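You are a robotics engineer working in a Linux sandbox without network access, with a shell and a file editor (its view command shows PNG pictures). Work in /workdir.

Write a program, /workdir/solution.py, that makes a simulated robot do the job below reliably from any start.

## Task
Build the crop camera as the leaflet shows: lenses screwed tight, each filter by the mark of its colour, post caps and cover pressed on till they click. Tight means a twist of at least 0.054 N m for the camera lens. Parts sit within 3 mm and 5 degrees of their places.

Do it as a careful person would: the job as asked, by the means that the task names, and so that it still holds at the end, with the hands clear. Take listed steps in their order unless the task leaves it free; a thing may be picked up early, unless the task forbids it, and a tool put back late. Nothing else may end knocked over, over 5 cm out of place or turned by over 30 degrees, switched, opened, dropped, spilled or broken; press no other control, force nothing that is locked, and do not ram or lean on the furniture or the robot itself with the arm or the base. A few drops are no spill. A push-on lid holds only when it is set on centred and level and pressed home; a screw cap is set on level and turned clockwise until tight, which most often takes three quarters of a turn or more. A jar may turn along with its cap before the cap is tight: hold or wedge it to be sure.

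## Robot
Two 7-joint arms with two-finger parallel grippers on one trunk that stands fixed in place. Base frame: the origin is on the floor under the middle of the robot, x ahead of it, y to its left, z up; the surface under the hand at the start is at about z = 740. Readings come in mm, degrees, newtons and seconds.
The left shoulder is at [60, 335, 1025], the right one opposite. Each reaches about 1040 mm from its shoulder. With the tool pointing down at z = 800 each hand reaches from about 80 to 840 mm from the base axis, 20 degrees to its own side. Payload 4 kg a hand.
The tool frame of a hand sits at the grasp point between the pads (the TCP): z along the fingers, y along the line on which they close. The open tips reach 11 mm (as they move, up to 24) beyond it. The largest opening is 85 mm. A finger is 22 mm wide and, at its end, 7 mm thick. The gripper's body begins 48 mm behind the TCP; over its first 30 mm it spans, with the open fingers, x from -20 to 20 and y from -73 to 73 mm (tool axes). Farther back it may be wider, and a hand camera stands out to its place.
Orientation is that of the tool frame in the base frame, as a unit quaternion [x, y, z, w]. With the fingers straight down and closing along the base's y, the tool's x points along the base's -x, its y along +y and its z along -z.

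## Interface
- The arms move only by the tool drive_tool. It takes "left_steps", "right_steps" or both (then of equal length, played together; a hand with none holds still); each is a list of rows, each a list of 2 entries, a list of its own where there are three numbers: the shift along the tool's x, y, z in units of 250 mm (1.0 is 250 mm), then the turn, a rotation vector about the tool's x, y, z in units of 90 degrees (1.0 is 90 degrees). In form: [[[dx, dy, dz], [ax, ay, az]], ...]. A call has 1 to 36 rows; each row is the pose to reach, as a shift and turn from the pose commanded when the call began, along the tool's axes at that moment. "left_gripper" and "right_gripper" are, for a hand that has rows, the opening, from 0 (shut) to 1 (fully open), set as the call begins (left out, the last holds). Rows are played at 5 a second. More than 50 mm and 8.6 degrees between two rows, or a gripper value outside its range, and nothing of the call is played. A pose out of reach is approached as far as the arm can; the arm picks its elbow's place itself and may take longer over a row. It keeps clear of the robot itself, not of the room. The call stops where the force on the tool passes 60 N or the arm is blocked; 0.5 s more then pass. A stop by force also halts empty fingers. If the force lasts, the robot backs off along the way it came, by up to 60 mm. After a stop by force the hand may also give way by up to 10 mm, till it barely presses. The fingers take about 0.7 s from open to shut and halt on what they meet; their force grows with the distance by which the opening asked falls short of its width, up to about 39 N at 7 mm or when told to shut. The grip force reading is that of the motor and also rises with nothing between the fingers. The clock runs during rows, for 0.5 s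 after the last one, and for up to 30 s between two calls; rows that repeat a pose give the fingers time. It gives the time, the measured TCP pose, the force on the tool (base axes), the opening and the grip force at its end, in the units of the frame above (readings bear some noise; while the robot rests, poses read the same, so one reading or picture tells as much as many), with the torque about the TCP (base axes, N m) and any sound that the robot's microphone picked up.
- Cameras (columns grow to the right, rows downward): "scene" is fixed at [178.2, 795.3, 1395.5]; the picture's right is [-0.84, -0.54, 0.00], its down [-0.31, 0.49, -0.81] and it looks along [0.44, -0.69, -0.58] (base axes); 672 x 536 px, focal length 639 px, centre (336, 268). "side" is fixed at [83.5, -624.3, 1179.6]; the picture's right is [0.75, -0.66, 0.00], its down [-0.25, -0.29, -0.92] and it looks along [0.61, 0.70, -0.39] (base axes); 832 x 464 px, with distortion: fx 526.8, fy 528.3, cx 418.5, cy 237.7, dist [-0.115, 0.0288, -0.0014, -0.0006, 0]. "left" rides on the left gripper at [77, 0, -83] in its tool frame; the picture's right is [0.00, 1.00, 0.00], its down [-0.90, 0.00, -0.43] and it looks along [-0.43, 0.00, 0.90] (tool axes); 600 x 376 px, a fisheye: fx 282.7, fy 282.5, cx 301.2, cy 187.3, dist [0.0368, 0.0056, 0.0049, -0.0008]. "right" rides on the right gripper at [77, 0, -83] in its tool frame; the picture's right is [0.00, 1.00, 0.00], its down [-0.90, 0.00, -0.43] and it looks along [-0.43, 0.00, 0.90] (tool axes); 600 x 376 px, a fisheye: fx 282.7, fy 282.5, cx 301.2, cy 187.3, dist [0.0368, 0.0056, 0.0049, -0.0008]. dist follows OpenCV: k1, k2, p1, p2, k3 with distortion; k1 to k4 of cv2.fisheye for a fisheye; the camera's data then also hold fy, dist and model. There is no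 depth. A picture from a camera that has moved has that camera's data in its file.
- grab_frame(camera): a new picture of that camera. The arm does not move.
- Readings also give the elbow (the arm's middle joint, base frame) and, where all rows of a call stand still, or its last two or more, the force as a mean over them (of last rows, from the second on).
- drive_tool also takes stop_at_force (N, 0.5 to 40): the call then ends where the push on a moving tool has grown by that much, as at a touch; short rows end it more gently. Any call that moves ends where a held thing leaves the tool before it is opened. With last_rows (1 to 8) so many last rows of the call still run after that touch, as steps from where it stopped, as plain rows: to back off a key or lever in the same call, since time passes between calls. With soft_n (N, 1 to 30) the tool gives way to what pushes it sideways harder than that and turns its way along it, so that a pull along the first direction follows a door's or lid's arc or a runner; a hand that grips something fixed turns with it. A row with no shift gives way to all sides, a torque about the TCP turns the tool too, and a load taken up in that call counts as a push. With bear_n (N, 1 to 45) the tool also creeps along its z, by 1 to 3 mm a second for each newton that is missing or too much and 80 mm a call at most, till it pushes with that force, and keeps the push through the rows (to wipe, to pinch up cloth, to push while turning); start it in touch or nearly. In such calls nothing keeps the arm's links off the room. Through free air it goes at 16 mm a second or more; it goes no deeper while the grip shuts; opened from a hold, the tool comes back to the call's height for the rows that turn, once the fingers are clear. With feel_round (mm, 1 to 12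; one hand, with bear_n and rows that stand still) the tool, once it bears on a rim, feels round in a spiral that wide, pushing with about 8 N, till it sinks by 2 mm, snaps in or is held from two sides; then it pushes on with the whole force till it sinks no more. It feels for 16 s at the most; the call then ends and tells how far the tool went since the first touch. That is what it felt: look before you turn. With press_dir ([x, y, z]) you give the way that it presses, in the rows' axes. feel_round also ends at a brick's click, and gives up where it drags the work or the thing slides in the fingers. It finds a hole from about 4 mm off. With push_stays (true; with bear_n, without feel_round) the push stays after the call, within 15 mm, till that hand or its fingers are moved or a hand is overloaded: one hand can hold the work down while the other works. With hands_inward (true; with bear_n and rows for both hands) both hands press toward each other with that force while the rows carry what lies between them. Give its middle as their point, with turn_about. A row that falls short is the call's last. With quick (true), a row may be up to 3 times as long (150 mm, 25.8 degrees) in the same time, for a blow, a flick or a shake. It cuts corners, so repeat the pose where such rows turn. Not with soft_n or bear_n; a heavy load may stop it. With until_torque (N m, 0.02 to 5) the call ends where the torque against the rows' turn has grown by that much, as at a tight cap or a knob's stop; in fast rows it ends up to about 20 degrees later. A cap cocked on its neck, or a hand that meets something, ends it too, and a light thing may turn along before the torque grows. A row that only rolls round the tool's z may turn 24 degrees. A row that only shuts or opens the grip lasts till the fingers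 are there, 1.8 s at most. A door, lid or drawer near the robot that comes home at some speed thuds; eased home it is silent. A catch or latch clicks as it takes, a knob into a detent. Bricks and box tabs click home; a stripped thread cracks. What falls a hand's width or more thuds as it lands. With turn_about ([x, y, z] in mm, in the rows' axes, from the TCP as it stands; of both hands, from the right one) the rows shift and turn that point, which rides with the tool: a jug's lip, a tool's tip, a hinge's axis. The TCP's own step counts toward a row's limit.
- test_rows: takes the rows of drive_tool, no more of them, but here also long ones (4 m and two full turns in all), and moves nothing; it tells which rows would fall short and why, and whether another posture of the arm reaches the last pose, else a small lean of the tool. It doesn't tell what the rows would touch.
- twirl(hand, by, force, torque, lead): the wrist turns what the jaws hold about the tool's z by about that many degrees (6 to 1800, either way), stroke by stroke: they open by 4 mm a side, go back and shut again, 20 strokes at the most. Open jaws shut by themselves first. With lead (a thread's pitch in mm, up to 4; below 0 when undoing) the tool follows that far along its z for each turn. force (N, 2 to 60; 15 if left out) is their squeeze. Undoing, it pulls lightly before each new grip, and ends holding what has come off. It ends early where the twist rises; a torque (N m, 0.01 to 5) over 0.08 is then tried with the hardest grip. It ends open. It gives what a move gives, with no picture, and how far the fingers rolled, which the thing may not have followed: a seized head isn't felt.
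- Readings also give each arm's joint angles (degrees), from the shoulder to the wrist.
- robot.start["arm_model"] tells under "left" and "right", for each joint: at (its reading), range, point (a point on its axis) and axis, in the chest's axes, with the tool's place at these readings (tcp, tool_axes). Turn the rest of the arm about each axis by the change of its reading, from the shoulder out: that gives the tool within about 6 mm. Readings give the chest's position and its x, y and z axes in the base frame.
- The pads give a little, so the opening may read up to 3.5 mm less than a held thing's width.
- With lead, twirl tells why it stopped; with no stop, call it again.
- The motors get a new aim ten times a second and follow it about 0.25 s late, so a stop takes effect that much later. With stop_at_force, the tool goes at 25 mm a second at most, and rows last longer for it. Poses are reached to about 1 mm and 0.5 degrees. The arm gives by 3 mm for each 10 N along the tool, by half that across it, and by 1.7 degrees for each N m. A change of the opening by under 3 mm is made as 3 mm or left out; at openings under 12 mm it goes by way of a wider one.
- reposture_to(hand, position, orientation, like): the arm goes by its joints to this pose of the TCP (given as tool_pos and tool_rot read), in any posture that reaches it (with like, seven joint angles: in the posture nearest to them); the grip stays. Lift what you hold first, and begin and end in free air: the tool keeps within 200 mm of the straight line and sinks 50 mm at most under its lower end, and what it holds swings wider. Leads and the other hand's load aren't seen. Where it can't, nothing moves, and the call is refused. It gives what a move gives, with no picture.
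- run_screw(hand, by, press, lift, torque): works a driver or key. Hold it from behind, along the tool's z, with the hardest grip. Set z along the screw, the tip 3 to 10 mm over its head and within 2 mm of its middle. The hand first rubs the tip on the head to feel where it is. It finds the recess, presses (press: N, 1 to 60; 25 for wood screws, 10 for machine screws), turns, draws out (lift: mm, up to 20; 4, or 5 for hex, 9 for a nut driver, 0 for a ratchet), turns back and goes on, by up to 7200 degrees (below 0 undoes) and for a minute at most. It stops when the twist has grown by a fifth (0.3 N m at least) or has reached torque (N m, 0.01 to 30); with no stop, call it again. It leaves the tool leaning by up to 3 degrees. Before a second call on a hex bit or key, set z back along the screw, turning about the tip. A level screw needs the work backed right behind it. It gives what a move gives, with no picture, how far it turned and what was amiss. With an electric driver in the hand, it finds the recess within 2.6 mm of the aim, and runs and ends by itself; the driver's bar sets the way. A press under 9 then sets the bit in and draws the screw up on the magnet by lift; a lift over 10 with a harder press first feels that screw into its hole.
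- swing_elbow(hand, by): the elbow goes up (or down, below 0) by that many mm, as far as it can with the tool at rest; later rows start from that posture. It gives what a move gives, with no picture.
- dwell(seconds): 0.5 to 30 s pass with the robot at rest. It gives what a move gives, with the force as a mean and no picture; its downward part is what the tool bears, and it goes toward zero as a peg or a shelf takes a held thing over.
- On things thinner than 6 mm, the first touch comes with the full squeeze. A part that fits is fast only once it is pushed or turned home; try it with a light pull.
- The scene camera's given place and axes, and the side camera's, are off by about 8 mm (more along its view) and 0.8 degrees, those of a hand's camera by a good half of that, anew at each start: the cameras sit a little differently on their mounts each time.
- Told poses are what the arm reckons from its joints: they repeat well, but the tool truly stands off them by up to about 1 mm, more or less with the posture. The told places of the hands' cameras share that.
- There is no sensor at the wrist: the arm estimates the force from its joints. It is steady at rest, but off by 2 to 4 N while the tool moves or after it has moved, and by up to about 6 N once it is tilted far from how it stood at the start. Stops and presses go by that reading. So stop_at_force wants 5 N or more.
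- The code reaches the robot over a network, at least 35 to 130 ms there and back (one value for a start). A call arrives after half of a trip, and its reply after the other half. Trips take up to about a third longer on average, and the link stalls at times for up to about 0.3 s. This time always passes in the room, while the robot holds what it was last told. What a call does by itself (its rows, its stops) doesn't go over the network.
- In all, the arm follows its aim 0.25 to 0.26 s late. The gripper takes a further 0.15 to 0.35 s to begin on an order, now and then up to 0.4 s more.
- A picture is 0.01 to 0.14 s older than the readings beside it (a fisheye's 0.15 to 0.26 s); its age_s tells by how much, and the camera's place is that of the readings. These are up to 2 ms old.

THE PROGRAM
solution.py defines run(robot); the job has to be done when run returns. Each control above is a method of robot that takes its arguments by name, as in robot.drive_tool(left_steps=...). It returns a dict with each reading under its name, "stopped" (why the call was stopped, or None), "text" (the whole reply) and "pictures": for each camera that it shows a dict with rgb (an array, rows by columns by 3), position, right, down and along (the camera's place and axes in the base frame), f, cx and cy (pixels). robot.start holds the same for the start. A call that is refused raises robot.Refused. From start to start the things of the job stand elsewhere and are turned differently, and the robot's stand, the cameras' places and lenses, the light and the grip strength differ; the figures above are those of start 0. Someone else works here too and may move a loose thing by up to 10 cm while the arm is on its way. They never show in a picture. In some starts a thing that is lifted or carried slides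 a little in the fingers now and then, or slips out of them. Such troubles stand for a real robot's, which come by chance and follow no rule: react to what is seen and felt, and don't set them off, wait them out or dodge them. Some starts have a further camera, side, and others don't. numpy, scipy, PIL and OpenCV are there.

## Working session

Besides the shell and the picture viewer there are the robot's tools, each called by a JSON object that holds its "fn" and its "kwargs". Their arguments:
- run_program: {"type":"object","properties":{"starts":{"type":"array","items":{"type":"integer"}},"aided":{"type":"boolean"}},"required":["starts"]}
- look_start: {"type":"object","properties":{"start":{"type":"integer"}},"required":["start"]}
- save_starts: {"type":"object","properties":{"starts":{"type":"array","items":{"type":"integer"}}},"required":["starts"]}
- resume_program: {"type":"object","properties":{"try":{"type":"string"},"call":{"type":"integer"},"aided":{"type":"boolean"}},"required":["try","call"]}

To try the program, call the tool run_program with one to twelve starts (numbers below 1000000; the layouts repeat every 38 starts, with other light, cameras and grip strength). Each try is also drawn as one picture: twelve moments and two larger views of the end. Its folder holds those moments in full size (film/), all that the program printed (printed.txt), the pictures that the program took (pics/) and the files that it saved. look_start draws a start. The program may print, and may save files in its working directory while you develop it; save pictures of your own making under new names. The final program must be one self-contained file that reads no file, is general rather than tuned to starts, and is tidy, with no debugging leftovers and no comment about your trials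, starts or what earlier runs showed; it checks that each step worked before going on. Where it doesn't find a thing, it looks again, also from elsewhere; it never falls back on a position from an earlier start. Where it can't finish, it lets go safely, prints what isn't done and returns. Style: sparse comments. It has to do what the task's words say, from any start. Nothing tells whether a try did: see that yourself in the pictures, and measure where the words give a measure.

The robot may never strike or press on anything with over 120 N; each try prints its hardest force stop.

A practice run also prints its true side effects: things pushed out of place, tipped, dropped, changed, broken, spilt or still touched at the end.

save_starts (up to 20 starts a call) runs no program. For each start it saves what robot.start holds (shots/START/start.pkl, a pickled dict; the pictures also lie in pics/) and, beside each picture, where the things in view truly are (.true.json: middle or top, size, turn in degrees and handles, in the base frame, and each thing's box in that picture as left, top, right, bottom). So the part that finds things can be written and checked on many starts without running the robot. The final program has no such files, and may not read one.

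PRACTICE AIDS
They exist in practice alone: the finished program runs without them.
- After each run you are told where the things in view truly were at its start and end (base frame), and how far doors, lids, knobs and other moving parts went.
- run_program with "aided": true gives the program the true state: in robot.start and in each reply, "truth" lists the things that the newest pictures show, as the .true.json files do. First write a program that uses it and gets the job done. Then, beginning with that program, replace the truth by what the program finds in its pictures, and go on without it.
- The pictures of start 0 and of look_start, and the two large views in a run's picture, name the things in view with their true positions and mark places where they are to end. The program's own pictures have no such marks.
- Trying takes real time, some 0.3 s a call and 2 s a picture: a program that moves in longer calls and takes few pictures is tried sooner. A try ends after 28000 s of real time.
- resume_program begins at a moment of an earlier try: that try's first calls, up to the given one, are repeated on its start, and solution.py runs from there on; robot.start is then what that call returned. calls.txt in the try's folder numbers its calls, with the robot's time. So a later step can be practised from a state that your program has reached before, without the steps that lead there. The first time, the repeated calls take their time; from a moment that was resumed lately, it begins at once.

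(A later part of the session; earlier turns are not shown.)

```bash
cd /workdir && cat src/f_job.py
```

```text
# ---------------------------------------------------------------- the job

STOCK = {COVER: 1, RACK: 1, BOARD: 1, MOUNT: 1, TRAY: 1, **dict.fromkeys(FILTERS.values(), 1), CAP: 2, LENS: 4}
# Height of each part's middle over the jig's plate, as set down and once it is home.
SEATS = {BOARD: (16.8, 16.8), MOUNT: (23, 23), CAP: (36, 35), LENS: (36.5, 33.5), COVER: (31.5, 29.5),
         **dict.fromkeys(FILTERS.values(), (42, 42))}
OUTLOOKS = ((0, 12, 490, 230), (90, 15, 600, 300), (180, 20, 720, 260))


def apart(a, b):
    """How far two poses differ, with a degree counted as a millimetre."""
    return norm(spot(a) - spot(b)) + np.degrees(np.arccos(np.clip(
        ((a[..., :3, :3] * b[..., :3, :3]).sum((-1, -2)) - 1) / 2, -1, 1)))


class Job:
    def __init__(self, robot):
        self.arms = [Arm(robot, side) for side in ("left", "right")]
        self.busy = None
        self.built, self.loose = [], []
        self.on_table = None

    @property
    def frame(self):
        return self.built[1].pose

    def things(self, without=None):
        return [thing for thing in self.built + self.loose if thing is not without]

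    def missing(self, shape):
        return STOCK[shape] - sum(thing.shape is shape for thing in self.things())

    def terrain(self, skip=None):
        return Terrain(self.things(), skip, TABLE if self.built else TABLE + 60)

    def use(self, arm):
        if self.busy not in (None, arm):
            self.park(self.busy)
        self.busy = arm
        return arm

    def park(self, arm):
        place = np.array([380, 450 * arm.sign, 1000])
        twist = np.clip(arm.twist(arm.aim), -120, 120)
        arm.travel(at(place, down(heading(place - arm.shoulder) + 180 + twist)), self.terrain())

    def nearest_arm(self, point):
        return self.use(min(self.arms, key=lambda arm: max(norm(point - arm.shoulder), 700) - (arm is self.busy)))

    # looking

    def look_around(self, round_=0):
        views = []
        for arm in sorted(self.arms, key=lambda arm: arm is not self.busy):
            for yaw, pitch, x, y in OUTLOOKS:
                attitude = down(arm.sign * (yaw + 20 * (round_ % 2)), pitch)
                eye = np.array([x, y * arm.sign, 1060]) - (round_ % 3) * np.array([15, 60 * arm.sign, 20])
                self.use(arm).travel(at(eye - spot(attitude @ CAMERA), attitude), self.terrain(), 85)
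                views.append((arm, arm.look()))
        return views

    def look_at(self, arm, point, height, twist):
        terrain = self.terrain()
        self.use(arm).travel(arm.overlook(point, height, twist, terrain), terrain, 85)
        return arm.look()

    def get_bearings(self, round_):
        """Finds the jig, calibrates both hand cameras on it and then finds everything else."""
        self.built, self.loose = [], []
        for arm in self.arms:
            arm.offset = np.eye(4)
        taken = self.look_around(round_)
        views = [view for _, view in taken]
        self.on_table = table_top(views)
        jig = find_long(JIG, views, [], self.on_table)
        if not jig:
            raise Trouble("the jig is not found")
        if jig.pose[:2, 1] @ jig.position[:2] < 0:
            jig.pose = jig.pose @ turn(Z * 180)
        self.loose = [thing for thing in [find_leaflet(views)] if thing]
        for arm in sorted(self.arms, key=lambda arm: arm is not self.busy):
            twists = np.array([110, 0, -110]) * np.copysign(1, arm.twist(arm.aim))
            close = [self.look_at(arm, jig.position, height, twist) for height, twist in zip((230, 190, 220), twists)]
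            arm.offset, jig = camera_offset(close + [view for owner, view in taken if owner is arm], jig)
            note("calibrated", arm.side, spot(arm.offset), turn_of(arm.offset), jig)  # dev
            taken += [(arm, view) for view in close]
        self.built = [jig, Thing(BACK, jig.pose)]
        self.take_stock([View(view.picture, view.tool, view.opening, arm.offset) for arm, view in taken])

    def take_stock(self, views, area=BENCH_AREA):
        """Searches the pictures for the things whose place is not known."""
        for shape in STOCK:
            missing = self.missing(shape)
            if missing > 0 and shape.round:
                self.loose += find_small(shape, views, self.things(), self.on_table, missing, area)
            elif missing > 0:
                self.loose += [thing for thing in [find_long(shape, views, self.things(), self.on_table, area)] if thing]
        note("stock", *self.loose)  # dev

    def update(self, things, views):
        """Measures things anew and forgets those that are gone."""
        for thing in things:
            again = remeasure(thing, nearest_views(views, thing, 2), self.things(thing))
            note("update", again, views=views)  # dev
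            if again.quality > 0.25:
                thing.pose, thing.quality = again.pose, again.quality
            else:
                self.loose.remove(thing)

    def survey(self, round_):
        views = [view for _, view in self.look_around(round_)]
        self.update([thing for thing in self.loose if thing.shape in STOCK], views)
        self.take_stock(views)

    def search(self, arm, point):
        """Looks round a point from two sides for whatever is missing."""
        twist = np.clip(arm.twist(arm.aim), -140, 140)
        views = [self.look_at(arm, point, 240, turned) for turned in (twist, twist - np.copysign(100, twist))]
        self.update([thing for thing in self.loose if thing.shape in LEAD and norm(thing.position - point) < 160
                     and max(view.share_seen(thing) for view in views) > 0.9], views)
        self.take_stock(views, (point[:2] - 280, point[:2] + 280))
        for shape in (shape for shape in LEAD if self.missing(shape) and self.built[0].near(Thing(shape, shift(point)), 60)):
            self.loose += [thing for thing in [find_fallen(shape, views, self.things(), point)] if thing]
            note("fallen", self.loose[-1], views=views)  # dev

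    def inspect(self, arm, part, views):
        """Takes a close look at a part and its neighbours; if it has gone, searches round about."""
        self.update([thing for thing in self.loose if thing is part or (
            thing.shape in LEAD and thing.near(part, 40) and views[0].share_seen(thing) > 0.9)], views)
        note("evidence", evidence(part, views[0], self.things()))  # dev
        if part in self.loose and evidence(part, views[0], self.things()) < 0.17:
            self.loose.remove(part)
        if part not in self.loose:
            self.search(arm, part.position)
            raise Trouble(f"the {part.shape.name} is not where it was")

    def measure_work(self, view, load=()):
        """Finds the camera under construction again, as this arm sees it."""
        for group, play in ((self.built, 2.5), (self.built[1:], 0.4)):
            result = fit(group, [view], (play, play, 0.2, 0.05, 0.05, play / 5), self.things() + list(load), 2 + play)
            if result.quality > 0.25:
                motion = on_jig(result.motion @ self.frame) @ inverse(self.frame)
                for thing in group:
                    thing.pose = motion @ thing.pose
            note("work", result.quality, result.count, Thing(JIG, self.frame))  # dev
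        note(draw=self.built, views=[view], others=self.things() + list(load))  # dev

    def measure_load(self, arm, view):
        if arm.opening < arm.width - 4:
            raise Trouble(f"the {arm.load.shape.name} slipped out")
        found = find_load(arm.load.moved(view.tool), view, self.things())
        note("load", found, "change", spot(inverse(view.tool) @ found.pose) - arm.load.position, views=[view])  # dev
        if found.quality > 0.3:
            arm.load = found.moved(inverse(view.tool))
        return arm.load.moved(view.tool)

    # handling

    def plan_grasp(self, parts, seat, preference):
        """The part and grasp that lead to the seat, or else to a better place on the table."""
        plans = []
        for detour, part in product((0, 5), parts):
            if min((plan[0] for plan in plans), default=np.inf) > 6 or not detour:
                terrain = self.terrain(part)
                goals = (table_goals(part, terrain, self.on_table, self.arms) if detour
                         else seat_goals(part.shape, self.frame @ seat))
                grasp = choose_grasp(self.arms, part, goals, terrain, preference)
                plans.append((grasp.cost + detour - part.quality, part, grasp))
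                note("plan", detour, grasp.cost, grasp.arm and grasp.arm.side, grasp.pose)  # dev
        cost, part, grasp = min(plans, key=lambda plan: plan[0])
        if not np.isfinite(cost):
            self.loose = [thing for thing in self.loose if thing not in parts]
            raise Trouble(f"no way to take the {part.shape.name}")
        return part, grasp

    def approach(self, parts, seat):
        """Brings a hand over one of the parts, having looked at that part from two places."""
        part, grasp = self.plan_grasp(parts, seat, lambda arm, poses: 0.5 * (arm is not self.busy))
        arm = self.use(grasp.arm)
        twist = np.clip(arm.twist(grasp.pose), -140, 140)
        views = [self.look_at(arm, part.position, 145 if part.shape.round else 190, twist)]
        self.inspect(arm, part, views)
        for _ in range(4):
            first = grasp
            _, grasp = self.plan_grasp([part], seat, lambda other, poses: 3 * (other is not first.arm) + np.minimum(
                np.maximum(apart(poses, first.pose) - 20, 0) / 15, 3))
            before, arm = part.pose, self.use(grasp.arm)
            arm.travel(raised(grasp.pose, 32), self.terrain(), 85)
            self.inspect(arm, part, [arm.look()] + views)
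            if norm(part.position - spot(before)) < 3 and angle(part.pose[:3, 2], before[:3, 2]) < 7:
                pivot = swing(before[:3, 2], part.pose[:3, 2]) if part.shape.round else part.pose @ inverse(before)
                motion = turn(Z * turn_of(pivot)[2]) @ shift(-spot(before))
                return part, grasp._replace(pose=shift(part.position[:2], before[2, 3]) @ motion @ grasp.pose)
        raise Trouble(f"cannot get over the {part.shape.name}")

    def pick(self, parts, seat):
        part, (_, arm, goal, width, opening) = self.approach(parts, seat)
        arm.move(raised(goal, 22), opening=opening, rest=4)
        if arm.creep(goal) > 2.5:
            raise Trouble(f"the fingers do not get down round the {part.shape.name}")
        arm.grip(0)
        if not -3.5 < arm.opening - width < 7:
            arm.grip(opening)
            raise Trouble(f"the {part.shape.name} is not in the fingers")
        self.loose.remove(part)
        flush = arm.opening < width + 0.7 and not part.shape.round
        arm.load = Thing(part.shape, squared(part.shape, inverse(arm.pose) @ part.pose, 30 if flush else 9))
        arm.width = width
        arm.drive([raised(goal, height) for height in (4, 9, 16, 26, 38, 38, 38)])
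        self.measure_load(arm, arm.look())
        return arm

    def choose(self, arm, goals):
        terrain = self.terrain()
        for leeway in (0, 1.2):
            cost, goal = choose_goal(arm, arm.load.shape, arm.load.pose, arm.width, goals, terrain, arm.aim, leeway=leeway)
            if goal is not None:
                break
        note("goal", cost, goal @ inverse(arm.load.pose) if goal is not None else None)  # dev
        return goal

    def let_go(self, arm):
        """Opens and draws back. Returns the part where it was left."""
        part, arm.load = arm.load.moved(arm.pose), None
        arm.grip(arm.width + (7 if arm.width < 40 else 14))
        arm.drive(arm.line([raised(arm.aim, 45)], 10))
        return part

    def put_down(self, arm):
        for _ in range(3):
            goal = self.choose(arm, table_goals(arm.load.moved(arm.aim), self.terrain(), self.on_table, self.arms))
            if goal is None:
                raise Trouble(f"nowhere to put the {arm.load.shape.name}")
            hover = shift(Z * 20) @ goal @ inverse(arm.load.pose)
            arm.travel(hover, self.terrain())
            self.measure_load(arm, arm.look())
            if apart(shift(Z * 20) @ goal @ inverse(arm.load.pose), hover) < 12:
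                break
        arm.move(shift(Z * 15) @ goal @ inverse(arm.load.pose))
        arm.creep(shift(Z * -6) @ goal @ inverse(arm.load.pose), 5)
        part = self.let_go(arm)
        note("DETOUR", part.shape.name)  # dev
        part.handled = True
        self.loose.append(part)

    def line_up(self, arm, seat):
        """Brings the held part just over its seat. Returns the tool's pose with the part seated, or None."""
        shape = arm.load.shape
        for _ in range(4):
            goal = self.choose(arm, seat_goals(shape, self.frame @ seat))
            if goal is None:
                return None
            local = inverse(self.frame) @ goal

            def tool(height):
                return shift(Z * height) @ self.frame @ local @ inverse(arm.load.pose)

            arm.travel(tool(LEAD[shape] + 22), self.terrain())
            for height in (LEAD[shape] + 6, LEAD[shape] + 4):
                before = tool(0)
                view = arm.look()
                self.measure_work(view, [self.measure_load(arm, view)])
                if apart(tool(0), before) > 10:
                    break
                arm.move(tool(height), 10, rest=2)
            else:
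                return tool(0)
        raise Trouble(f"the {shape.name} does not stay put in the fingers")

    def set_in(self, arm, seat):
        """Lowers the held part into its seat, unless the grip does not allow that."""
        shape = arm.load.shape
        slack = {LENS: 0.7, COVER: 3}.get(shape, 2.2)
        for _ in range(3):
            tool = self.line_up(arm, seat)
            if tool is None:
                return False
            for force in (6, 11):
                arm.creep(shift(Z * -5) @ tool, force, 2)
                note("down", arm.pose[2, 3] - tool[2, 3])  # dev
                if arm.pose[2, 3] - tool[2, 3] < slack:
                    return True
            caught = arm.feel(3, 12)
            note("felt", spot(arm.pose) - spot(tool))  # dev
            if arm.pose[2, 3] - tool[2, 3] < (5 if caught else slack):
                return True
            arm.move(shift(Z * (LEAD[shape] + 22)) @ at(spot(arm.pose), tool), 8)
        raise Trouble(f"the {shape.name} does not go in")

    def check_seat(self, arm, part):
        """Makes sure by sight that a part sits where it should; one that is a little cocked is pressed down."""
        arm.move(arm.aim, opening=85, rest=4)
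        view, twist = arm.look(), np.clip(arm.twist(arm.aim), -140, 140)
        for turned in (twist, twist - np.copysign(90, twist), None):
            self.measure_work(view)
            found = refine(part, [view], (2, 2, 2, 3, 3, 2), self.things(part), 4)
            note("check", found, found.position - part.position, views=[view])  # dev
            tilt = angle(found.pose[:3, 2], Z)
            if found.quality > 0.2 and norm(found.position - part.position) < 4:
                if tilt < (12 if part.shape is LENS else 4):
                    return True
                self.press(arm, part, 12)
            note("UNSURE")  # dev
            if turned is not None:
                view = self.look_at(arm, part.position, 150, turned)
        return False

    def recover(self):
        """Gets the working hand clear and empty, and looks for what it may have lost."""
        arm = self.busy
        arm.aim = arm.pose
        lost = arm.load and arm.opening < arm.width - 4
        if lost:
            lost, arm.load = arm.load.moved(arm.pose), None
        if not arm.load:
            arm.grip(arm.opening + 6)
        if arm.pose[2, 3] < TABLE + 110:
            arm.move(arm.drawn_in(raised(arm.pose, 40)), 12)
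        if arm.load:
            self.put_down(arm)
        if lost:
            self.search(arm, np.r_[lost.position[:2], TABLE])

    def persist(self, step, tries):
        """Runs a step until it works."""
        for round_ in range(tries):
            try:
                if round_:
                    self.recover()
                return step(round_)
            except Trouble as trouble:
                note("TROUBLE", str(trouble))  # dev
                last = trouble
        raise last

    # the steps

    def fit_part(self, shape, place):
        seat = shift(place, 0, SEATS[shape][0])

        def attempt(round_):
            if round_ % 4 == 3 or round_ and self.missing(shape) or all(thing.shape is not shape for thing in self.loose):
                self.survey(round_)
            for _ in range(4):
                parts = [thing for thing in self.loose if thing.shape is shape]
                if not parts:
                    raise Trouble(f"the {shape.name} is not found")
                arm = self.pick(parts, seat)
                if self.set_in(arm, seat):
                    break
                self.put_down(arm)
            else:
                raise Trouble(f"no grip is found that brings the {shape.name} to its place")
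            self.let_go(arm)
            part = Thing(shape, self.frame @ seat)
            self.built.append(part)
            if not self.check_seat(arm, part):
                self.built.remove(part)
                self.search(arm, part.position)
                raise Trouble(f"the {shape.name} does not sit in its place")
            return part

        return self.persist(attempt, 9)

    def press(self, arm, part, force):
        """Presses on a part with the shut fingertips, up to that force or until something clicks."""
        twist = np.clip(arm.twist(arm.aim), -140, 140)
        pose = arm.upright(part.position + Z * part.shape.top, twist, 0)
        arm.travel(shift(Z * 20) @ pose, self.terrain(), 0)
        arm.creep(shift(Z * -6) @ pose, step=2)
        push = arm.force[2] - 1
        while not arm.clicked and arm.force[2] - push < force and arm.pose[2, 3] > pose[2, 3] - 8:
            arm.move(shift(Z * -3.5) @ arm.aim, 1.5, rest=1)
        arm.move(shift(Z * 25) @ pose, 8)

    def press_home(self, part):
        def attempt(round_):
            if not any(arm.clicked for arm in self.arms):
                self.press(self.nearest_arm(part.position), part, 50)
            if not any(arm.clicked for arm in self.arms):
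                raise Trouble(f"the {part.shape.name} does not click")

        self.persist(attempt, 3)
        part.pose = part.pose @ shift(Z * np.diff(SEATS[part.shape]))
        for arm in self.arms:
            arm.clicked = False

    def tighten(self, lens):
        """Runs a lens down its thread in long strokes, then twists it tight."""
        strokes = [0, 1, 2, 3]

        def attempt(round_):
            arm = self.nearest_arm(lens.position)

            def pose(twist, depth):
                tip = apply(self.frame, inverse(self.frame)[:3] @ lens.pose[:, 3] * (1, 1, 0)) + Z * (SEATS[LENS][0] + 2 - depth)
                return arm.upright(tip, twist, 18)

            def slant(twist):
                """How far the fingers are from closing across the mount, where they have most room."""
                return abs(wrap(2 * (yaw_of(pose(twist, 0)) - heading(self.frame[:, 0])))) / 2

            start = min(range(100, 156, 5), key=lambda twist: sum(50 < slant(twist - k) < 76 for k in (0, 255)))
            arm.travel(shift(Z * 30) @ pose(start, 0), self.terrain(), 50)
            self.measure_work(arm.look())
            arm.move(shift(Z * 14) @ pose(start, 0), opening=24, rest=3)
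            while strokes:
                self.take_lens(arm, pose(start, 0.7 * strokes.pop(0)))
                arm.spin(255, 0.7)
                arm.grip(23)
                arm.move(shift(Z * 12) @ arm.aim)
                if strokes:
                    arm.spin(-255)
            last = min(range(-70, 111, 5), key=lambda twist: slant(twist - 40))
            for _ in range(6):
                arm.spin(wrap(arm.twist(arm.aim)) - last)
                self.take_lens(arm, pose(last, 2.8), None)
                reply = arm.call("twirl", hand=arm.side, by=80, force=15, torque=0.15, lead=1)
                arm.aim = arm.pose
                arm.move(shift(Z * 14) @ arm.aim)
                if "rose to the torque" in reply["text"]:
                    return
            raise Trouble("a lens does not come tight")

        self.persist(attempt, 3)
        lens.pose = lens.pose @ shift(Z * np.diff(SEATS[LENS]))

    @staticmethod
    def take_lens(arm, pose, squeeze=15.5):
        arm.move(shift(Z * 12) @ pose)
        if arm.creep(pose, 8, 4) > 3:
            raise Trouble("the fingers do not get down round a lens")
        if squeeze:
            arm.grip(squeeze)
            if abs(arm.opening - LENS.width) > 1.3:
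                arm.grip(26)
                raise Trouble("a lens is not in the fingers")

    def read_bands(self, board):
        """The colour of the board's mark at each port."""
        def attempt(round_):
            arm = self.nearest_arm(board.position)
            twist = np.clip(arm.twist(arm.aim) + 70 * round_ * -np.sign(arm.twist(arm.aim)), -140, 140)
            view = self.look_at(arm, board.position, 170, twist)
            self.measure_work(view)
            marks = read_marks(board, [view])
            order = max(permutations(range(4)), key=lambda rows: marks[rows, range(4)].sum())
            note("marks", marks.round(2).tolist(), order)  # dev
            if np.sort(marks[order, range(4)])[1] < 0.3:
                raise Trouble("the colour marks cannot be read")
            return [list(BANDS.values())[row] for row in order]

        return self.persist(attempt, 4)

    def build(self, todo):
        self.persist(self.get_bearings, 4)
        bands = self.read_bands(self.fit_part(BOARD, 0))
        todo.remove("board")
        self.fit_part(MOUNT, 0)
        todo.remove("lens mount")
        for post in POSTS:
            self.press_home(self.fit_part(CAP, post))
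        todo.remove("post caps")
        for port in PORTS:
            self.tighten(self.fit_part(LENS, port))
        todo.remove("lenses")
        for port, tint in zip(PORTS, bands):
            self.fit_part(FILTERS[tint], port)
        todo.remove("filters")
        self.press_home(self.fit_part(COVER, 0))
        todo.remove("cover")


def run(robot):
    job = Job(robot)
    todo = ["board", "lens mount", "post caps", "lenses", "filters", "cover"]
    try:
        job.build(todo)
    except Trouble as trouble:
        print(f"Stopped: {trouble}. Not done: {', '.join(todo)}.")
    try:
        if todo:
            job.recover()
        job.park(job.busy)
    except Trouble as trouble:
        print(f"The hand could not be cleared: {trouble}.")
```

```bash
cd /workdir && ls runs | tail -20; cat tools/lg.sh; cat tools/dr.py; ls runs/019*
```

```text
016_start0
016_start4
016_start6
017_start0
017_start15
017_start4
018_start0
018_start15
018_start21
018_start3
018_start33
018_start4
019_start12
019_start13
019_start17
019_start19
019_start26
019_start29
019_start7
019_start9
#!/bin/bash
# lg.sh run from to : compact log between call numbers
awk -v a=$2 -v b=$3 '/^#/{n=substr($1,2)+0} n>=a && n<=b' /workdir/runs/$1/log.txt | grep -v "^      <" | grep -v "^    stock" | sed -e 's/ q  *$//' -e 's/ q  \[/ [/' -e 's/<jig q0.00 [^|]*|/</' -e 's/stopped in row/stop/' -e 's/ (\(left\|right\) hand)//' | cut -c1-${4:-190}
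exec(open('/workdir/tools/dv.py').read())
SH={s.name:s for s in [JIG,BACK,BOARD,MOUNT,COVER,CAP,LENS,RACK,TRAY,LEAFLET,*FILTERS.values()]}
def load(run):
    D=pickle.load(open(f'/workdir/runs/{run}/shots.pkl','rb'))
    for s in D['shots']: s['pic']['rgb']=cv2.imdecode(s['pic']['rgb'],1)
    return D
def unpack(ts): return [Thing(SH[n],p,q) for n,p,q in ts]
def vw(D,i,off=None):
    s=D['shots'][i];return mkview(s,s['off'] if off is None else off)
if __name__=='__main__':
    # dr.py run cols size item...   item = shot[:tag] or shot:raw or shot:full
    D=load(sys.argv[1]);cols=int(sys.argv[2]);size=int(sys.argv[3]);ims=[]
    for it in sys.argv[4:]:
        i,_,tag=it.partition(':');i=int(i);v=vw(D,i)
        if tag=='raw': im=cv2.resize(v.picture['rgb'],(size,size*376//600),interpolation=cv2.INTER_CUBIC);cv2.putText(im,str(i),(2,11),0,0.4,(255,255,0),1);ims.append(im);continue
        ds=[d for d in D['draws'] if d['shot']==i and (tag in('','full') or d['tag']==tag)]
        if tag=='full':
            ims.append(overlay(v,unpack(ds[-1]['things']+ds[-1]['others']),size=(size,size*376//600),full=True,text=str(i)));continue
        for d in ds:
            if tag or d['tag']!='work':
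                ts=unpack(d['things']);ims.append(overlay(v,ts,[o for o in unpack(d['others']) if o.shape is not ts[0].shape or norm(o.position-ts[0].position)>12],size,text='%d %s q%.2f'%(i,d['tag'],ts[0].quality)))
    save('/workdir/v/a.png',tile(ims,cols))
runs/019_start12:
calls.txt
film
film.png
log.txt
pics
printed.txt
shots.pkl
solution.py

runs/019_start13:
calls.txt
film
film.png
log.txt
pics
printed.txt
shots.pkl
solution.py

runs/019_start17:
calls.txt
film
film.png
log.txt
pics
printed.txt
shots.pkl
solution.py

runs/019_start19:
calls.txt
film
film.png
log.txt
pics
printed.txt
shots.pkl
solution.py

runs/019_start26:
calls.txt
film
film.png
log.txt
pics
printed.txt
shots.pkl
solution.py

runs/019_start29:
calls.txt
film
film.png
log.txt
pics
printed.txt
shots.pkl
solution.py

runs/019_start7:
calls.txt
film
film.png
log.txt
pics
printed.txt
shots.pkl
solution.py

runs/019_start9:
calls.txt
film
film.png
log.txt
pics
printed.txt
shots.pkl
solution.py
```

```bash
cd /workdir && tools/lg.sh 019_start9 575 625 200; echo; tools/lg.sh 019_start29 545 580 200
```

```text
#575 1160s r move/_dropping 3 [609.2,-77.4,811.6 yaw 90 tilt 40 roll 0] F -1,3,0 op 18.1   
#576 1162s r creep/_dropping 7 [609.6,-77.6,806.0 yaw 90 tilt 40 roll 0] F -2,3,1 op 18.1   ['stop 7: force']
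    down 1.45 
#577 1163s r creep/_dropping 4 [609.9,-77.5,805.9 yaw 90 tilt 40 roll 0] F -4,1,10 op 18.1   
    down 1.35 
#578 1178s r set_in/feel 3 [608.3,-76.5,802.9 yaw 87 tilt 41 roll -1] F -2,3,-1 op 18.1   ['the right tool went since the first touch: [-1.6, 1.2, -3.2]', 'stop 3: it sank and bears again, or is held 
    felt -0.91,0.67,-1.65 
#579 1179s r grip/_dropping 1 [608.3,-76.5,802.9 yaw 87 tilt 41 roll -1] F -2,3,-1 op 25.7   
#580 1180s r let_go/_dropping 5 [608.3,-77.4,847.6 yaw 87 tilt 41 roll -0] F -1,3,-1 op 25.7   
#581 1183s r move/_dropping 5 [608.3,-77.4,847.8 yaw 87 tilt 41 roll -0] F -1,3,-1 op 85.3   
    work 0.43 641 < ERR -0.8,-2.4,0.0 t0 y-90> 
    work 0.40 510 < ERR -0.7,-2.7,0.0 t0 y-90> 
    check <lens q0.26 606.2,-61.6,785.1 t5 y-160 | ERR -3.8,-3.6,0.1 t0 y-30> -3.05,-0.88,-0.37 S154
    plan 0 4.45 right [417.4,-216.8,766.7 yaw -165 tilt 0 roll 0] 
#583 1187s r travel/_dropping 17 [356.3,-218.2,786.6 yaw -168 tilt 15 roll -1] F -1,4,0 op 85.3   
#584 1188s r move/_dropping 3 [363.1,-231.1,791.5 yaw -165 tilt 14 roll 0] F 0,2,-2 op 85.3   
    update <green filter q0.00 419.8,-217.8,745.9 t0 y12 | ERR -63.2,-34.8,-0.1 t0 y-112> S155
    evidence 0.00 
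#586 1190s r travel/_dropping 6 [362.1,-229.2,887.0 yaw -167 tilt 14 roll -0] F 0,1,0 op 85.3   
#588 1194s r travel/_dropping 16 [440.0,-268.8,886.5 yaw -66 tilt 14 roll -0] F -1,2,-0 op 85.3   
    update <red filter q0.73 483.2,-182.5,745.6 t0 y4 | ERR 0.2,0.5,-0.4 t0 y-112> S157
    update <purple filter q0.65 391.2,-306.3,745.9 t0 y107 | ERR 0.2,-0.3,-0.1 t0 y-163> S157
    update <yellow filter q0.50 322.9,-194.7,745.9 t0 y11 | ERR -0.1,0.3,-0.1 t0 y-2> S157
    TROUBLE the green filter is not where it was 
#590 1196s r grip/_dropping 1 [440.0,-268.8,886.7 yaw -66 tilt 14 roll 0] F -1,2,-0 op 85.3   
    plan 0 5.38 right [335.0,-265.9,767.5 yaw -150 tilt 15 roll -0] 
#591 1199s r travel/_dropping 14 [324.4,-285.1,815.3 yaw -132 tilt 11 roll 1] F -0,3,-1 op 85.3   ['right hand out of reach, approached as far as the arm can: row 10 (row 10: joint 4 at its end (1 is 
    TROUBLE right arm: out of reach 
#592 1200s r grip/_dropping 1 [324.5,-285.1,815.3 yaw -132 tilt 11 roll 1] F -0,3,-1 op 85.3   
#593 1201s r move/_dropping 4 [324.0,-284.1,855.9 yaw -132 tilt 11 roll 1] F 2,2,-0 op 85.3   
    plan 0 5.38 right [335.0,-265.9,767.5 yaw -150 tilt 15 roll -0] 
#594 1203s r travel/_dropping 5 [313.5,-285.7,845.7 yaw -138 tilt 12 roll 1] F -1,2,-1 op 85.3   ['right hand out of reach, approached as far as the arm can: row 1 (row 1: joint 4 at its end (1 is at 
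    TROUBLE right arm: out of reach 
#595 1204s r grip/_dropping 1 [313.7,-285.7,845.6 yaw -137 tilt 12 roll 1] F -1,2,-1 op 85.3   
#596 1205s r move/_dropping 4 [313.8,-285.8,886.2 yaw -137 tilt 12 roll 1] F -1,4,1 op 85.3   
#597 1209s r travel/_dropping 18 [544.9,-250.5,962.5 yaw -20 tilt 12 roll 0] F -1,2,0 op 85.3   
#599 1212s r travel/_dropping 14 [581.8,-350.4,960.5 yaw -110 tilt 15 roll -0] F -1,1,0 op 85.3   
#601 1216s r travel/_dropping 15 [678.9,-245.3,955.8 yaw 160 tilt 20 roll -0] F 2,3,1 op 85.3   
#603 1219s r travel/_dropping 12 [379.6,-449.6,1000.9 yaw 127 tilt 0 roll -0] F 2,2,0 op 85.3   
#604 1224s l travel/_dropping 20 [493.0,311.2,974.5 yaw 88 tilt 8 roll 8] F -1,-0,2 op 85.3   
#605 1227s l travel/_dropping 11 [544.1,250.2,962.6 yaw 20 tilt 12 roll -0] F 1,-2,2 op 85.3   
#607 1230s l travel/_dropping 14 [581.1,349.5,960.0 yaw 110 tilt 15 roll 0] F 1,-1,2 op 85.3   
#609 1234s l travel/_dropping 15 [678.5,244.8,955.2 yaw -160 tilt 20 roll -0] F 0,-0,1 op 85.3   
    update <cover q0.73 769.9,-317.2,762.3 t0 y131 | ERR -0.1,-0.2,0.3 t0 y131> S163
    update <rack q0.60 609.8,-274.8,749.6 t0 y90> S163
    update <tray q0.72 599.0,284.2,743.7 t0 y90> S163
    update <red filter q0.81 482.9,-182.3,745.6 t0 y17 | ERR -0.1,0.7,-0.4 t0 y-112> S163
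    update <purple filter q0.75 391.3,-305.9,745.9 t0 y86 | ERR 0.3,0.1,-0.1 t0 y-163> S163
    update <yellow filter q0.56 322.7,-194.4,745.9 t0 y99 | ERR -0.3,0.6,-0.1 t0 y-2> S163
    update <lens q0.03 761.2,-243.3,748.7 t90 y41 | ERR 151.2,-185.3,-36.3 t0 y-30> S163
    update <green filter q0.73 335.3,-265.2,745.8 t0 y30 | ERR -0.7,-0.2,-0.2 t0 y171> S163
    plan 0 5.88 right [334.8,-265.4,767.5 yaw -150 tilt 15 roll 0] 
#611 1239s l travel/_dropping 12 [379.1,449.6,1000.5 yaw -127 tilt 0 roll -0] F 2,0,2 op 85.3   
#612 1242s r travel/_dropping 13 [309.4,-331.2,852.6 yaw -174 tilt 10 roll -4] F 2,2,-1 op 85.3   ['right hand out of reach, approached as far as the arm can: row 9 (row 9: joint 4 at its end (1 is at
    TROUBLE right arm: out of reach 
    TROUBLE SKIPPED green filter 
#613 1243s r grip/_dropping 1 [309.4,-331.2,852.6 yaw -174 tilt 10 roll -3] F 2,2,-1 op 85.3   
    plan 0 2.37 right [482.8,-182.4,766.4 yaw -165 tilt 0 roll -0] 
#614 1245s r travel/_dropping 7 [428.7,-196.2,791.4 yaw -165 tilt 14 roll 0] F 1,3,0 op 85.3   
    update <red filter q0.83 482.8,-182.0,745.6 t0 y17 | ERR -0.2,1.0,-0.4 t0 y-112> S164
    evidence 0.85 
    plan 0 2.37 right [482.7,-182.1,766.3 yaw -165 tilt 0 roll -0] 
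#616 1247s r travel/_dropping 4 [483.1,-181.3,797.8 yaw -165 tilt 0 roll -0] F 1,2,0 op 85.3   
    update <red filter q0.82 482.8,-182.1,745.5 t0 y21 | ERR -0.2,0.9,-0.5 t0 y-112> S165
    evidence 0.78 
#618 1249s r move/_dropping 5 [482.9,-182.5,788.1 yaw -165 tilt 0 roll 0] F -0,2,0 op 35.1   
#619 1251s r creep/_dropping 8 [483.2,-181.9,766.4 yaw -165 tilt 0 roll 0] F -0,2,-1 op 35.1   
#620 1252s r grip/_dropping 1 [483.2,-181.9,766.3 yaw -165 tilt 0 roll 0] F -0,2,-1 op 24.8   
#621 1254s r pick/_dropping 7 [482.7,-181.5,804.9 yaw -165 tilt 0 roll -0] F 2,3,-1 op 24.8   
    load <red filter q0.66 481.8,-182.0,783.8 t1 y10 | ERR -0.2,0.0,-0.2 t0 y-112> change -0.60,0.19,0.30 S166
    goal 0.28 [610.0,16.4,812.1 yaw -131 tilt 0 roll 0] 
#623 1256s r travel/_dropping 3 [546.6,-83.0,823.5 yaw -148 tilt 0 roll 0] F -2,2,1 op 24.8   
#624 1257s r travel/_dropping 3 [610.1,16.8,841.9 yaw -131 tilt 0 roll 0] F -1,2,-0 op 39.7   
#625 1258s r grip/_dropping 1 [609.6,16.7,843.0 yaw -131 tilt 0 roll 0] F 0,2,1 op 0.0   
    TROUBLE DROP red filter 

#546 1046s l grip/_dropping 1 [606.3,144.0,881.0 yaw -166 tilt 14 roll -0] F -0,0,-0 op 85.1   
#547 1050s l travel/_dropping 20 [539.2,118.5,913.9 yaw 44 tilt 6 roll 5] F -0,-1,-1 op 85.1   
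#548 1053s l travel/_dropping 8 [518.6,110.9,922.7 yaw -0 tilt 12 roll -0] F -1,1,-1 op 85.1   
#550 1056s l travel/_dropping 14 [570.1,233.3,919.5 yaw 90 tilt 15 roll 0] F 2,1,-1 op 85.1   
#552 1060s l travel/_dropping 15 [646.3,140.8,914.9 yaw -180 tilt 20 roll 0] F 1,0,0 op 85.1   
#554 1063s l travel/_dropping 13 [381.0,451.0,1000.6 yaw -138 tilt 0 roll -0] F 1,-1,-0 op 85.1   
#555 1068s r travel/_dropping 20 [469.4,-231.8,949.0 yaw -83 tilt 8 roll -8] F 0,0,3 op 85.1   
#556 1071s r travel/_dropping 13 [518.2,-111.2,921.5 yaw 0 tilt 12 roll -0] F 0,-1,1 op 85.1   
#558 1074s r travel/_dropping 14 [569.6,-233.4,919.0 yaw -90 tilt 15 roll -0] F 0,1,2 op 85.1   
#560 1078s r travel/_dropping 15 [646.4,-140.7,915.4 yaw -180 tilt 20 roll 0] F 0,0,2 op 85.1   
    update <cover q0.85 774.9,-195.9,761.2 t0 y73 | ERR -0.1,0.1,-0.8 t0 y-107> S173
    update <rack q0.71 659.3,-174.6,748.8 t0 y90> S173
    update <tray q0.70 650.8,383.0,745.8 t1 y90> S173
    update <red filter q0.86 445.6,-75.6,745.5 t0 y-23 | ERR -0.4,0.4,-0.5 t0 y-33> S173
    update <purple filter q0.87 574.7,-303.1,745.7 t0 y132 | ERR -1.3,0.9,-0.3 t0 y-102> S173
    update <yellow filter q0.71 504.1,-164.2,745.9 t0 y28 | ERR -0.9,0.8,-0.1 t0 y-100> S173
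    update <lens q0.47 677.3,180.1,760.9 t91 y179 | ERR 16.3,22.1,-24.1 t0 y-137> S173
    plan 0 6.92 left [290.5,290.8,769.0 yaw -144 tilt 30 roll 0] 
    plan 5 10.86 left [295.9,294.8,768.6 yaw -144 tilt 30 roll 0] 
#562 1086s r travel/_dropping 13 [379.3,-449.8,999.2 yaw 138 tilt 0 roll -0] F 1,-0,2 op 85.1   
#563 1088s l travel/_dropping 11 [285.6,337.1,887.3 yaw -155 tilt 9 roll 1] F 1,0,-0 op 85.1   ['left hand out of reach, approached as far as the arm can: row 6 (row 6: joint 4 at its end (1 is at the
    TROUBLE left arm: out of reach 
#564 1089s l grip/_dropping 1 [285.7,337.0,887.5 yaw -155 tilt 9 roll 1] F 1,0,-0 op 85.1   
#565 1094s l travel/_dropping 20 [493.2,268.3,947.3 yaw 57 tilt 8 roll 5] F 0,-1,-1 op 85.1   
#566 1095s l travel/_dropping 7 [544.4,251.0,962.4 yaw 20 tilt 12 roll -0] F -1,-1,-2 op 85.1   
#568 1099s l travel/_dropping 14 [582.6,350.3,960.4 yaw 110 tilt 15 roll -0] F -0,0,0 op 85.1   
#570 1103s l travel/_dropping 15 [678.7,245.7,955.7 yaw -160 tilt 20 roll -0] F -0,0,1 op 85.1   
#572 1106s l travel/_dropping 12 [379.9,450.4,999.8 yaw -127 tilt 0 roll 0] F 1,1,-0 op 85.1   
#573 1110s r travel/_dropping 20 [501.8,-301.7,972.0 yaw -72 tilt 9 roll -7] F -0,-0,2 op 85.1   
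#574 1113s r travel/_dropping 9 [544.4,-250.1,962.5 yaw -20 tilt 12 roll 0] F 1,0,2 op 85.1   
#576 1116s r travel/_dropping 14 [581.7,-349.9,959.4 yaw -110 tilt 15 roll 0] F 1,1,1 op 85.1   
#578 1120s r travel/_dropping 15 [678.4,-244.9,955.4 yaw 160 tilt 20 roll 0] F 0,-1,2 op 85.1   
    update <cover q0.74 774.8,-196.1,761.2 t0 y73 | ERR -0.2,-0.1,-0.8 t0 y-107> S179
    update <rack q0.75 659.7,-174.7,748.9 t0 y90> S179
    update <tray q0.73 650.3,382.1,746.8 t1 y90> S179
    update <red filter q0.88 445.8,-75.1,745.5 t0 y-21 | ERR -0.2,0.9,-0.5 t0 y-33> S179
    update <purple filter q0.80 574.9,-303.2,745.7 t0 y137 | ERR -1.1,0.8,-0.3 t0 y-102> S179
    update <yellow filter q0.77 504.2,-163.9,745.9 t0 y24 | ERR -0.8,1.1,-0.1 t0 y-100> S179
    update <lens q0.30 677.7,181.0,760.9 t91 y178 | ERR 16.7,23.0,-24.1 t0 y-137> S179
    update <green filter q0.74 282.9,285.1,752.4 t90 y-146 | ERR 0.9,0.1,-0.6 t90 y125> S179
    plan 0 6.92 left [291.0,290.5,769.1 yaw -146 tilt 30 roll 0] 
    plan 5 10.86 left [296.5,294.2,768.6 yaw -146 tilt 30 roll 0] 
#580 1126s r travel/_dropping 12 [379.9,-450.4,999.8 yaw 127 tilt 0 roll 0] F 1,-0,2 op 85.1   
```

```bash
cd /workdir && cat tools/k1.py | head -60; cat tools/t5.py; cat tools/dv.py; cat tools/ed.py; grep -h "out of reach" runs/019_start*/log.txt | grep "^#" | cut -c1-330 | head -8
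```

```text
exec(open('/workdir/tools/dv.py').read())
S=pickle.load(open('/workdir/shots/0/start.pkl','rb'))
def fk(side,q,S=S):
    m=S['arm_model'][side];T=np.eye(4);P=[];A=[]
    for a0,p,ax,qi in zip(m['at'],m['point'],m['axis'],q):
        P.append(apply(T,np.array(p)));A.append(T[:3,:3]@ax)
        T=T@shift(p)@turn(np.array(ax)*(qi-a0))@shift(-np.array(p))
    tool=shift(m['tcp']);tool[:3,:3]=np.array(m['tool_axes']).T
    c=shift(S['chest position'])
    return c@T@tool,apply(c,np.array(P)),np.array(A)
if __name__=='__main__':
  for side,q in (('right',[-19,93,-72,119,173,69,-96]),('right',[-33,85,-54,112,130,-16,-23]),('left',[91,90,66,120,-34,-12,-66]),('left',[67,66,27,112,-17,-61,-22])):
    T,P,A=fk(side,q);print(spot(T),T[:3,2]);print(P[[1,3,5]])
exec(open('tools/t2.py').read().split("if __name__")[0])
exec(open('tools/dr.py').read().split("\n",1)[1].split("if __name__")[0])
exec(open('src/z_dev.py').read().split('_call = Arm.call')[0].replace('open("log.txt", "w")','sys.stdout'))
class Rb: start=pickle.load(open('shots/0/start.pkl','rb'))
def setup(r):
    if r.startswith('013'):
        S=pickle.load(open(f'runs/{r}/shots.pkl','rb'));first=[s for s in S if s['tag']=='survey']
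    else:
        S=load(r)['shots'][:12];first=S[:6]
    T=truth(S);_D['truth']=T
    job=Job(Rb);_D['job']=job
    V=[mkview(s) for s in first]
    job.on_table=table_top(V);jig=find_long(JIG,V,[],job.on_table)
    if jig.pose[:2, 1] @ jig.position[:2] < 0: jig.pose=jig.pose@turn(Z*180)
    off={}
    for h in('left','right'):
        off[h],j=camera_offset([mkview(s) for s in S if s['hand']==h],jig)
    V=[mkview(s,off[s['hand']]) for s in S]
    job.built=[j,Thing(BACK,j.pose)];job.loose=[find_leaflet(V)]
    return job,V,T
if __name__=='__main__':
  for r in sys.argv[1:]:
    job,V,T=setup(r);t0=time.time();print('==',r)
    STOCK[LENS]=5;STOCK[CAP]=3
    job.take_stock(V);print(time.time()-t0)
import sys,pickle,glob,time,json
import numpy as np,cv2
np.set_printoptions(precision=2,suppress=True,linewidth=200)
import os
for _f in sorted(glob.glob('/workdir/src/[a-y]_*.py')): exec(compile(open(_f).read(),_f,'exec'))
def save(f,im): cv2.imwrite(f,np.ascontiguousarray(im[...,::-1]))
def tile(ims,cols):
    h=max(i.shape[0] for i in ims);w=max(i.shape[1] for i in ims);W=np.zeros((h*((len(ims)+cols-1)//cols),w*cols,3),np.uint8)
    for k,i in enumerate(ims): W[k//cols*h:k//cols*h+i.shape[0],k%cols*w:k%cols*w+i.shape[1]]=i
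    return W
COL={0:(0,0,0),BLUE:(60,110,200),DARK:(45,45,45),GREY:(125,125,125),WHITE:(255,255,255),WOOD:(160,120,70),GREEN:(0,200,0),RED:(255,0,0),PURPLE:(170,0,255),YELLOW:(255,255,0),ORANGE:(255,140,0),OTHER:(0,255,255)}
def labim(l):
    im=np.zeros(l.shape+(3,),np.uint8)
    for k,c in COL.items(): im[l==k]=c
    return im
def mkview(s,off=np.eye(4)):
    T=np.eye(4);T[:3,:3]=s['R'];T[:3,3]=s['p']
    return View(s['pic'],T,s['op'],off)
def overlay(view,things,others=(),size=300,pad=10,text='',gamma=0.75,full=False):
    pts,*rest=view.outline(things,others)
    allp=view.pixels(np.vstack([t.hull for t in things]))
    lo=np.maximum(allp.min(0)-pad,0);hi=np.minimum(allp.max(0)+pad,[600,376])
    if full: lo,hi=np.zeros(2),np.array([600,376.])
    ext=np.maximum(hi-lo,10);sz=np.array([size,size] if np.isscalar(size) else size);sc=(sz/ext).min();lo=(lo+hi)/2-sz/sc/2
    im=cv2.warpAffine(np.clip(view.rgb,0,255),np.array([[1/sc,0,lo[0]],[0,1/sc,lo[1]]]),tuple(int(v) for v in sz),flags=cv2.INTER_CUBIC|cv2.WARP_INVERSE_MAP)
    im=((np.clip(im,0,255)/255)**gamma*255).astype(np.uint8)
    if len(pts):
        n,o,tr=view.find_edges(pts,*rest,1.5)
        for p,e,t in zip(view.pixels(pts),o,tr):
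            cv2.circle(im,tuple(np.round((p-lo)*sc).astype(int)),1,(255,0,0) if t<0.1 or abs(e)>0.9 else (0,255,0) if t>0.5 else (255,255,0),-1)
    cv2.putText(im,text,(2,11),0,0.4,(255,255,255),1)
    return im
def sub(f,a,b,n=1):
    f='/workdir/src/'+f if '/' not in f else f
    s=open(f).read(); assert s.count(a)>=1,(f,a); assert n==0 or s.count(a)==1,('many',f,a); open(f,'w').write(s.replace(a,b))
def between(f,a,b,new):
    f='/workdir/src/'+f if '/' not in f else f
    s=open(f).read(); i=s.index(a); j=s.index(b,i+1) if b else len(s); open(f,'w').write(s[:i]+new+s[j:])
#563 1088s l travel/_dropping 11 [285.6,337.1,887.3 yaw -155 tilt 9 roll 1] F 1,0,-0 op 85.1   ['left hand out of reach, approached as far as the arm can: row 6 (row 6: joint 4 at its end (1 is at the shoulder); short by 38.0 mm and 4.0 degrees)']
#581 1130s l travel/_dropping 11 [284.9,337.9,885.9 yaw -151 tilt 9 roll 2] F -1,-1,0 op 85.1   ['left hand out of reach, approached as far as the arm can: row 6 (row 6: joint 4 at its end (1 is at the shoulder); short by 37.0 mm and 5.0 degrees)']
#591 1199s r travel/_dropping 14 [324.4,-285.1,815.3 yaw -132 tilt 11 roll 1] F -0,3,-1 op 85.3   ['right hand out of reach, approached as far as the arm can: row 10 (row 10: joint 4 at its end (1 is at the shoulder); short by 16.0 mm and 7.0 degrees)']
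#594 1203s r travel/_dropping 5 [313.5,-285.7,845.7 yaw -138 tilt 12 roll 1] F -1,2,-1 op 85.3   ['right hand out of reach, approached as far as the arm can: row 1 (row 1: joint 4 at its end (1 is at the shoulder); short by 4.0 mm and 1.0 degrees)']
#612 1242s r travel/_dropping 13 [309.4,-331.2,852.6 yaw -174 tilt 10 roll -4] F 2,2,-1 op 85.3   ['right hand out of reach, approached as far as the arm can: row 9 (row 9: joint 4 at its end (1 is at the shoulder); short by 20.0 mm and 6.0 degrees)']
#671 1347s r travel/_dropping 18 [350.0,-321.2,793.5 yaw -156 tilt 14 roll -2] F 2,3,0 op 85.3   ['right hand out of reach, approached as far as the arm can: row 16 (row 16: joint 4 at its end (1 is at the shoulder); short by 14.0 mm and 4.0 degrees)']
#674 1351s r travel/_dropping 4 [345.3,-327.9,815.2 yaw -154 tilt 14 roll -1] F -0,4,-1 op 85.3   ['right hand out of reach, approached as far as the arm can: row 2 (row 2: joint 4 at its end (1 is at the shoulder); short by 24.0 mm and 1.0 degrees)']
#677 1360s r travel/_dropping 5 [344.0,-331.5,800.9 yaw -152 tilt 14 roll -0] F -2,2,-2 op 85.3   ['right hand out of reach, approached as far as the arm can: row 3 (row 3: joint 4 at its end (1 is at the shoulder); short by 9.0 mm and 0.0 degrees)']
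```

```bash
cd /workdir && for s in 7 9 12 13 17 19 26 29; do echo "== $s"; tail -1 runs/019_start$s/log.txt | sed -e "s/'//g" -e 's/TROUBLE //g' -e 's/the //g' | cut -c1-1500; done
```

```text
== 7
END sim 1500 real 1967 cpu 171 elbow 1009 [#75 DROP post cap, #88 fingers do not get down round post cap, #98 fingers do not get down round post cap, #158 DETOUR post cap, #177 DROP post cap, #186 no way to take post cap, #203 post cap is not found, #219 post cap is not found, #219 SKIPPED post cap, #232 DROP lens, #276 lens does not go in, #283 DETOUR lens, #323 lens does not go in, #330 DETOUR lens, #350 lens is not where it was, #350 SKIPPED lens, #359 lens is not where it was, #372 DROP lens, #384 lens is not where it was, #431 DROP lens, #475 lens does not go in, #483 DETOUR lens, #506 UNSURE, #509 no way to take lens, #526 no way to take lens, #558 DETOUR lens, #570 DROP lens, #622 DROP green filter, #644 DETOUR green filter, #667 UNSURE, #676 red filter is not where it was, #689 DROP red filter, #729 DROP purple filter, #750 DETOUR purple filter]
== 9
END sim 1500 real 2260 cpu 162 elbow 922 [#80 DROP post cap, #111 UNSURE, #133 DROP post cap, #154 DETOUR post cap, #197 DROP lens, #237 DROP lens, #258 DETOUR lens, #296 DETOUR lens, #336 lens does not go in, #343 DETOUR lens, #383 lens does not go in, #390 DETOUR lens, #442 lens does not go in, #442 SKIPPED lens, #449 DETOUR lens, #461 DROP lens, #495 lens is not where it was, #527 DETOUR lens, #539 DROP lens, #560 DETOUR lens, #589 green filter is not where it was, #591 right arm: out of reach, #594 right arm: out of reach, #612 right arm: out of reach, #612 SKIPPED green filter, #625 DROP red filter, #647 DETOUR red filter, #671 right arm: out of reach, #674 right arm: out of reach, #677 right arm: out of reach, #695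 right arm: out of reach, #695 SKIPPED purple filter, #698 right arm: out of reach, #701 right arm: out of reach, #703 right arm: out of reach, #720 right arm: out of reach, #720 SKIPPED yellow filter, #734 DROP cover, #739 no way to take cover]
== 12
END sim 1508 real 2150 cpu 190 elbow 970 [#38 DROP board, #96 DROP post cap, #102 no way to take post cap, #118 no way to take post cap, #138 no way to take post cap, #138 SKIPPED post cap, #152 DROP post cap, #216 DROP lens, #255 DROP lens, #277 DETOUR lens, #313 DETOUR lens, #325 DROP lens, #346 DETOUR lens, #371 lens is not where it was, #372 no way to take lens, #389 lens is not found, #405 lens is not found, #405 SKIPPED lens, #419 DROP green filter, #459 DROP red filter, #480 DETOUR red filter, #516 DROP purple filter, #558 DROP yellow filter, #594 DETOUR yellow filter, #618 UNSURE, #620 UNSURE, #622 UNSURE, #626 yellow filter does not sit in its place, #652 UNSURE, #654 UNSURE, #656 UNSURE, #660 yellow filter does not sit in its place, #698 UNSURE, #700 UNSURE, #702 UNSURE, #706 yellow filter does not sit in its place, #706 SKIPPED yellow filter, #720 DROP cover, #763 cover does not go in, #769 DETOUR cover]
== 13
END sim 1394 real 2529 cpu 142 elbow 963 [#39 DROP board, #95 DROP post cap, #143 DETOUR post cap, #162 DROP post cap, #212 post cap does not go in, #219 DETOUR post cap, #266 DROP lens, #313 DETOUR lens, #325 DROP lens, #347 DETOUR lens, #384 DETOUR lens, #396 DROP lens, #441 DETOUR lens, #455 DROP lens, #478 DETOUR lens, #499 UNSURE, #516 DROP green filter, #537 DETOUR green filter, #570 DROP red filter, #609 DROP purple filter, #631 DETOUR purple filter, #685 DROP yellow filter, #747 cover does not click, #761 cover does not click, #775 cover does not click, #775 SKIPPED cover]
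== 17
END sim 1501 real 1726 cpu 208 elbow 960 [#55 left arm: stopped in row 6 (left hand): held thing left tool; commanded pose is now measured one, #91 DROP post cap, #135 DROP post cap, #158 DETOUR post cap, #199 DROP lens, #239 DETOUR lens, #252 DROP lens, #275 DETOUR lens, #310 DETOUR lens, #322 DROP lens, #336 lens is not where it was, #361 lens is not where it was, #376 lens is not found, #376 SKIPPED lens, #392 lens is not found, #408 lens is not found, #424 lens is not found, #440 lens is not found, #440 SKIPPED lens, #454 DROP green filter, #498 green filter does not go in, #505 DETOUR green filter, #538 DROP red filter, #554 right arm: stopped in row 11 (right hand): held thing left tool; commanded pose is now measured one, #575 DETOUR red filter, #592 DETOUR red filter, #609 DETOUR red filter, #625 DETOUR red filter, #625 no grip is found that brings red filter to its place, #659 DETOUR red filter, #668 right arm: stopped in row 7 (right hand): held thing left tool; commanded pose is now measured one, #668 SKIPPED red filter, #687 DROP purple filter, #707 purple filter is not found, #723 purple filter is not found, #739 purple filter is not found, #739 SKIPPED purple filter, #754 DROP yellow filter, #774 yellow filter is not found, #790 yellow filter is not found, #806 yellow filter is not found, #806 SKIPPED yellow filter]
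== 19
END sim 1503 real 2306 cpu 158 elbow 916 [#38 DROP board, #95 DROP post cap, #139 DROP post cap, #160 DETOUR post cap, #203 DROP lens, #215 lens is not where it was, #265 DROP lens, #305 DROP lens, #346 DROP lens, #369 DETOUR lens, #402 DROP green filter, #408 no way to take green filter, #462 DROP red filter, #485 DETOUR red filter, #524 red filter does not go in, #532 DETOUR red filter, #538 red filter is not where it was, #570 DETOUR red filter, #587 DETOUR red filter, #622 DROP purple filter, #669 purple filter does not go in, #677 DETOUR purple filter, #696 DETOUR purple filter, #735 DROP yellow filter]
== 26
END sim 1191 real 1635 cpu 132 elbow 893 [#78 DROP post cap, #124 DROP post cap, #171 DROP lens, #210 cannot get over lens, #224 DROP lens, #245 DETOUR lens, #279 DETOUR lens, #291 DROP lens, #312 DETOUR lens, #331 no way to take lens, #347 no way to take lens, #363 no way to take lens, #379 no way to take lens, #379 SKIPPED lens, #393 DROP green filter, #414 DETOUR green filter, #447 DROP red filter, #463 left arm: stopped in row 15 (left hand): held thing left tool; commanded pose is now measured one, #484 DETOUR red filter, #519 DROP purple filter, #541 DETOUR purple filter, #571 yellow filter is not where it was, #585 DROP yellow filter, #646 cover does not click, #660 cover does not click, #674 cover does not click, #674 SKIPPED cover]
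== 29
END sim 1504 real 1858 cpu 177 elbow 913 [#34 board is not where it was, #86 DROP post cap, #124 post cap is not where it was, #131 post cap is not where it was, #146 DROP post cap, #207 DROP lens, #242 lens is not where it was, #273 DETOUR lens, #286 DROP lens, #323 UNSURE, #326 UNSURE, #328 UNSURE, #332 lens does not sit in its place, #361 DETOUR lens, #400 lens does not go in, #400 SKIPPED lens, #407 DETOUR lens, #419 DROP lens, #455 DETOUR lens, #476 no way to take lens, #493 lens is not found, #509 lens is not found, #525 lens is not found, #525 SKIPPED lens, #539 DROP green filter, #545 no way to take green filter, #563 left arm: out of reach, #581 left arm: out of reach, #581 SKIPPED green filter, #594 DROP red filter, #614 red filter is not found, #630 red filter is not found, #646 red filter is not found, #646 SKIPPED red filter, #659 DROP purple filter, #680 DETOUR purple filter, #730 DROP yellow filter, #751 yellow filter is not found, #767 yellow filter is not found]
```

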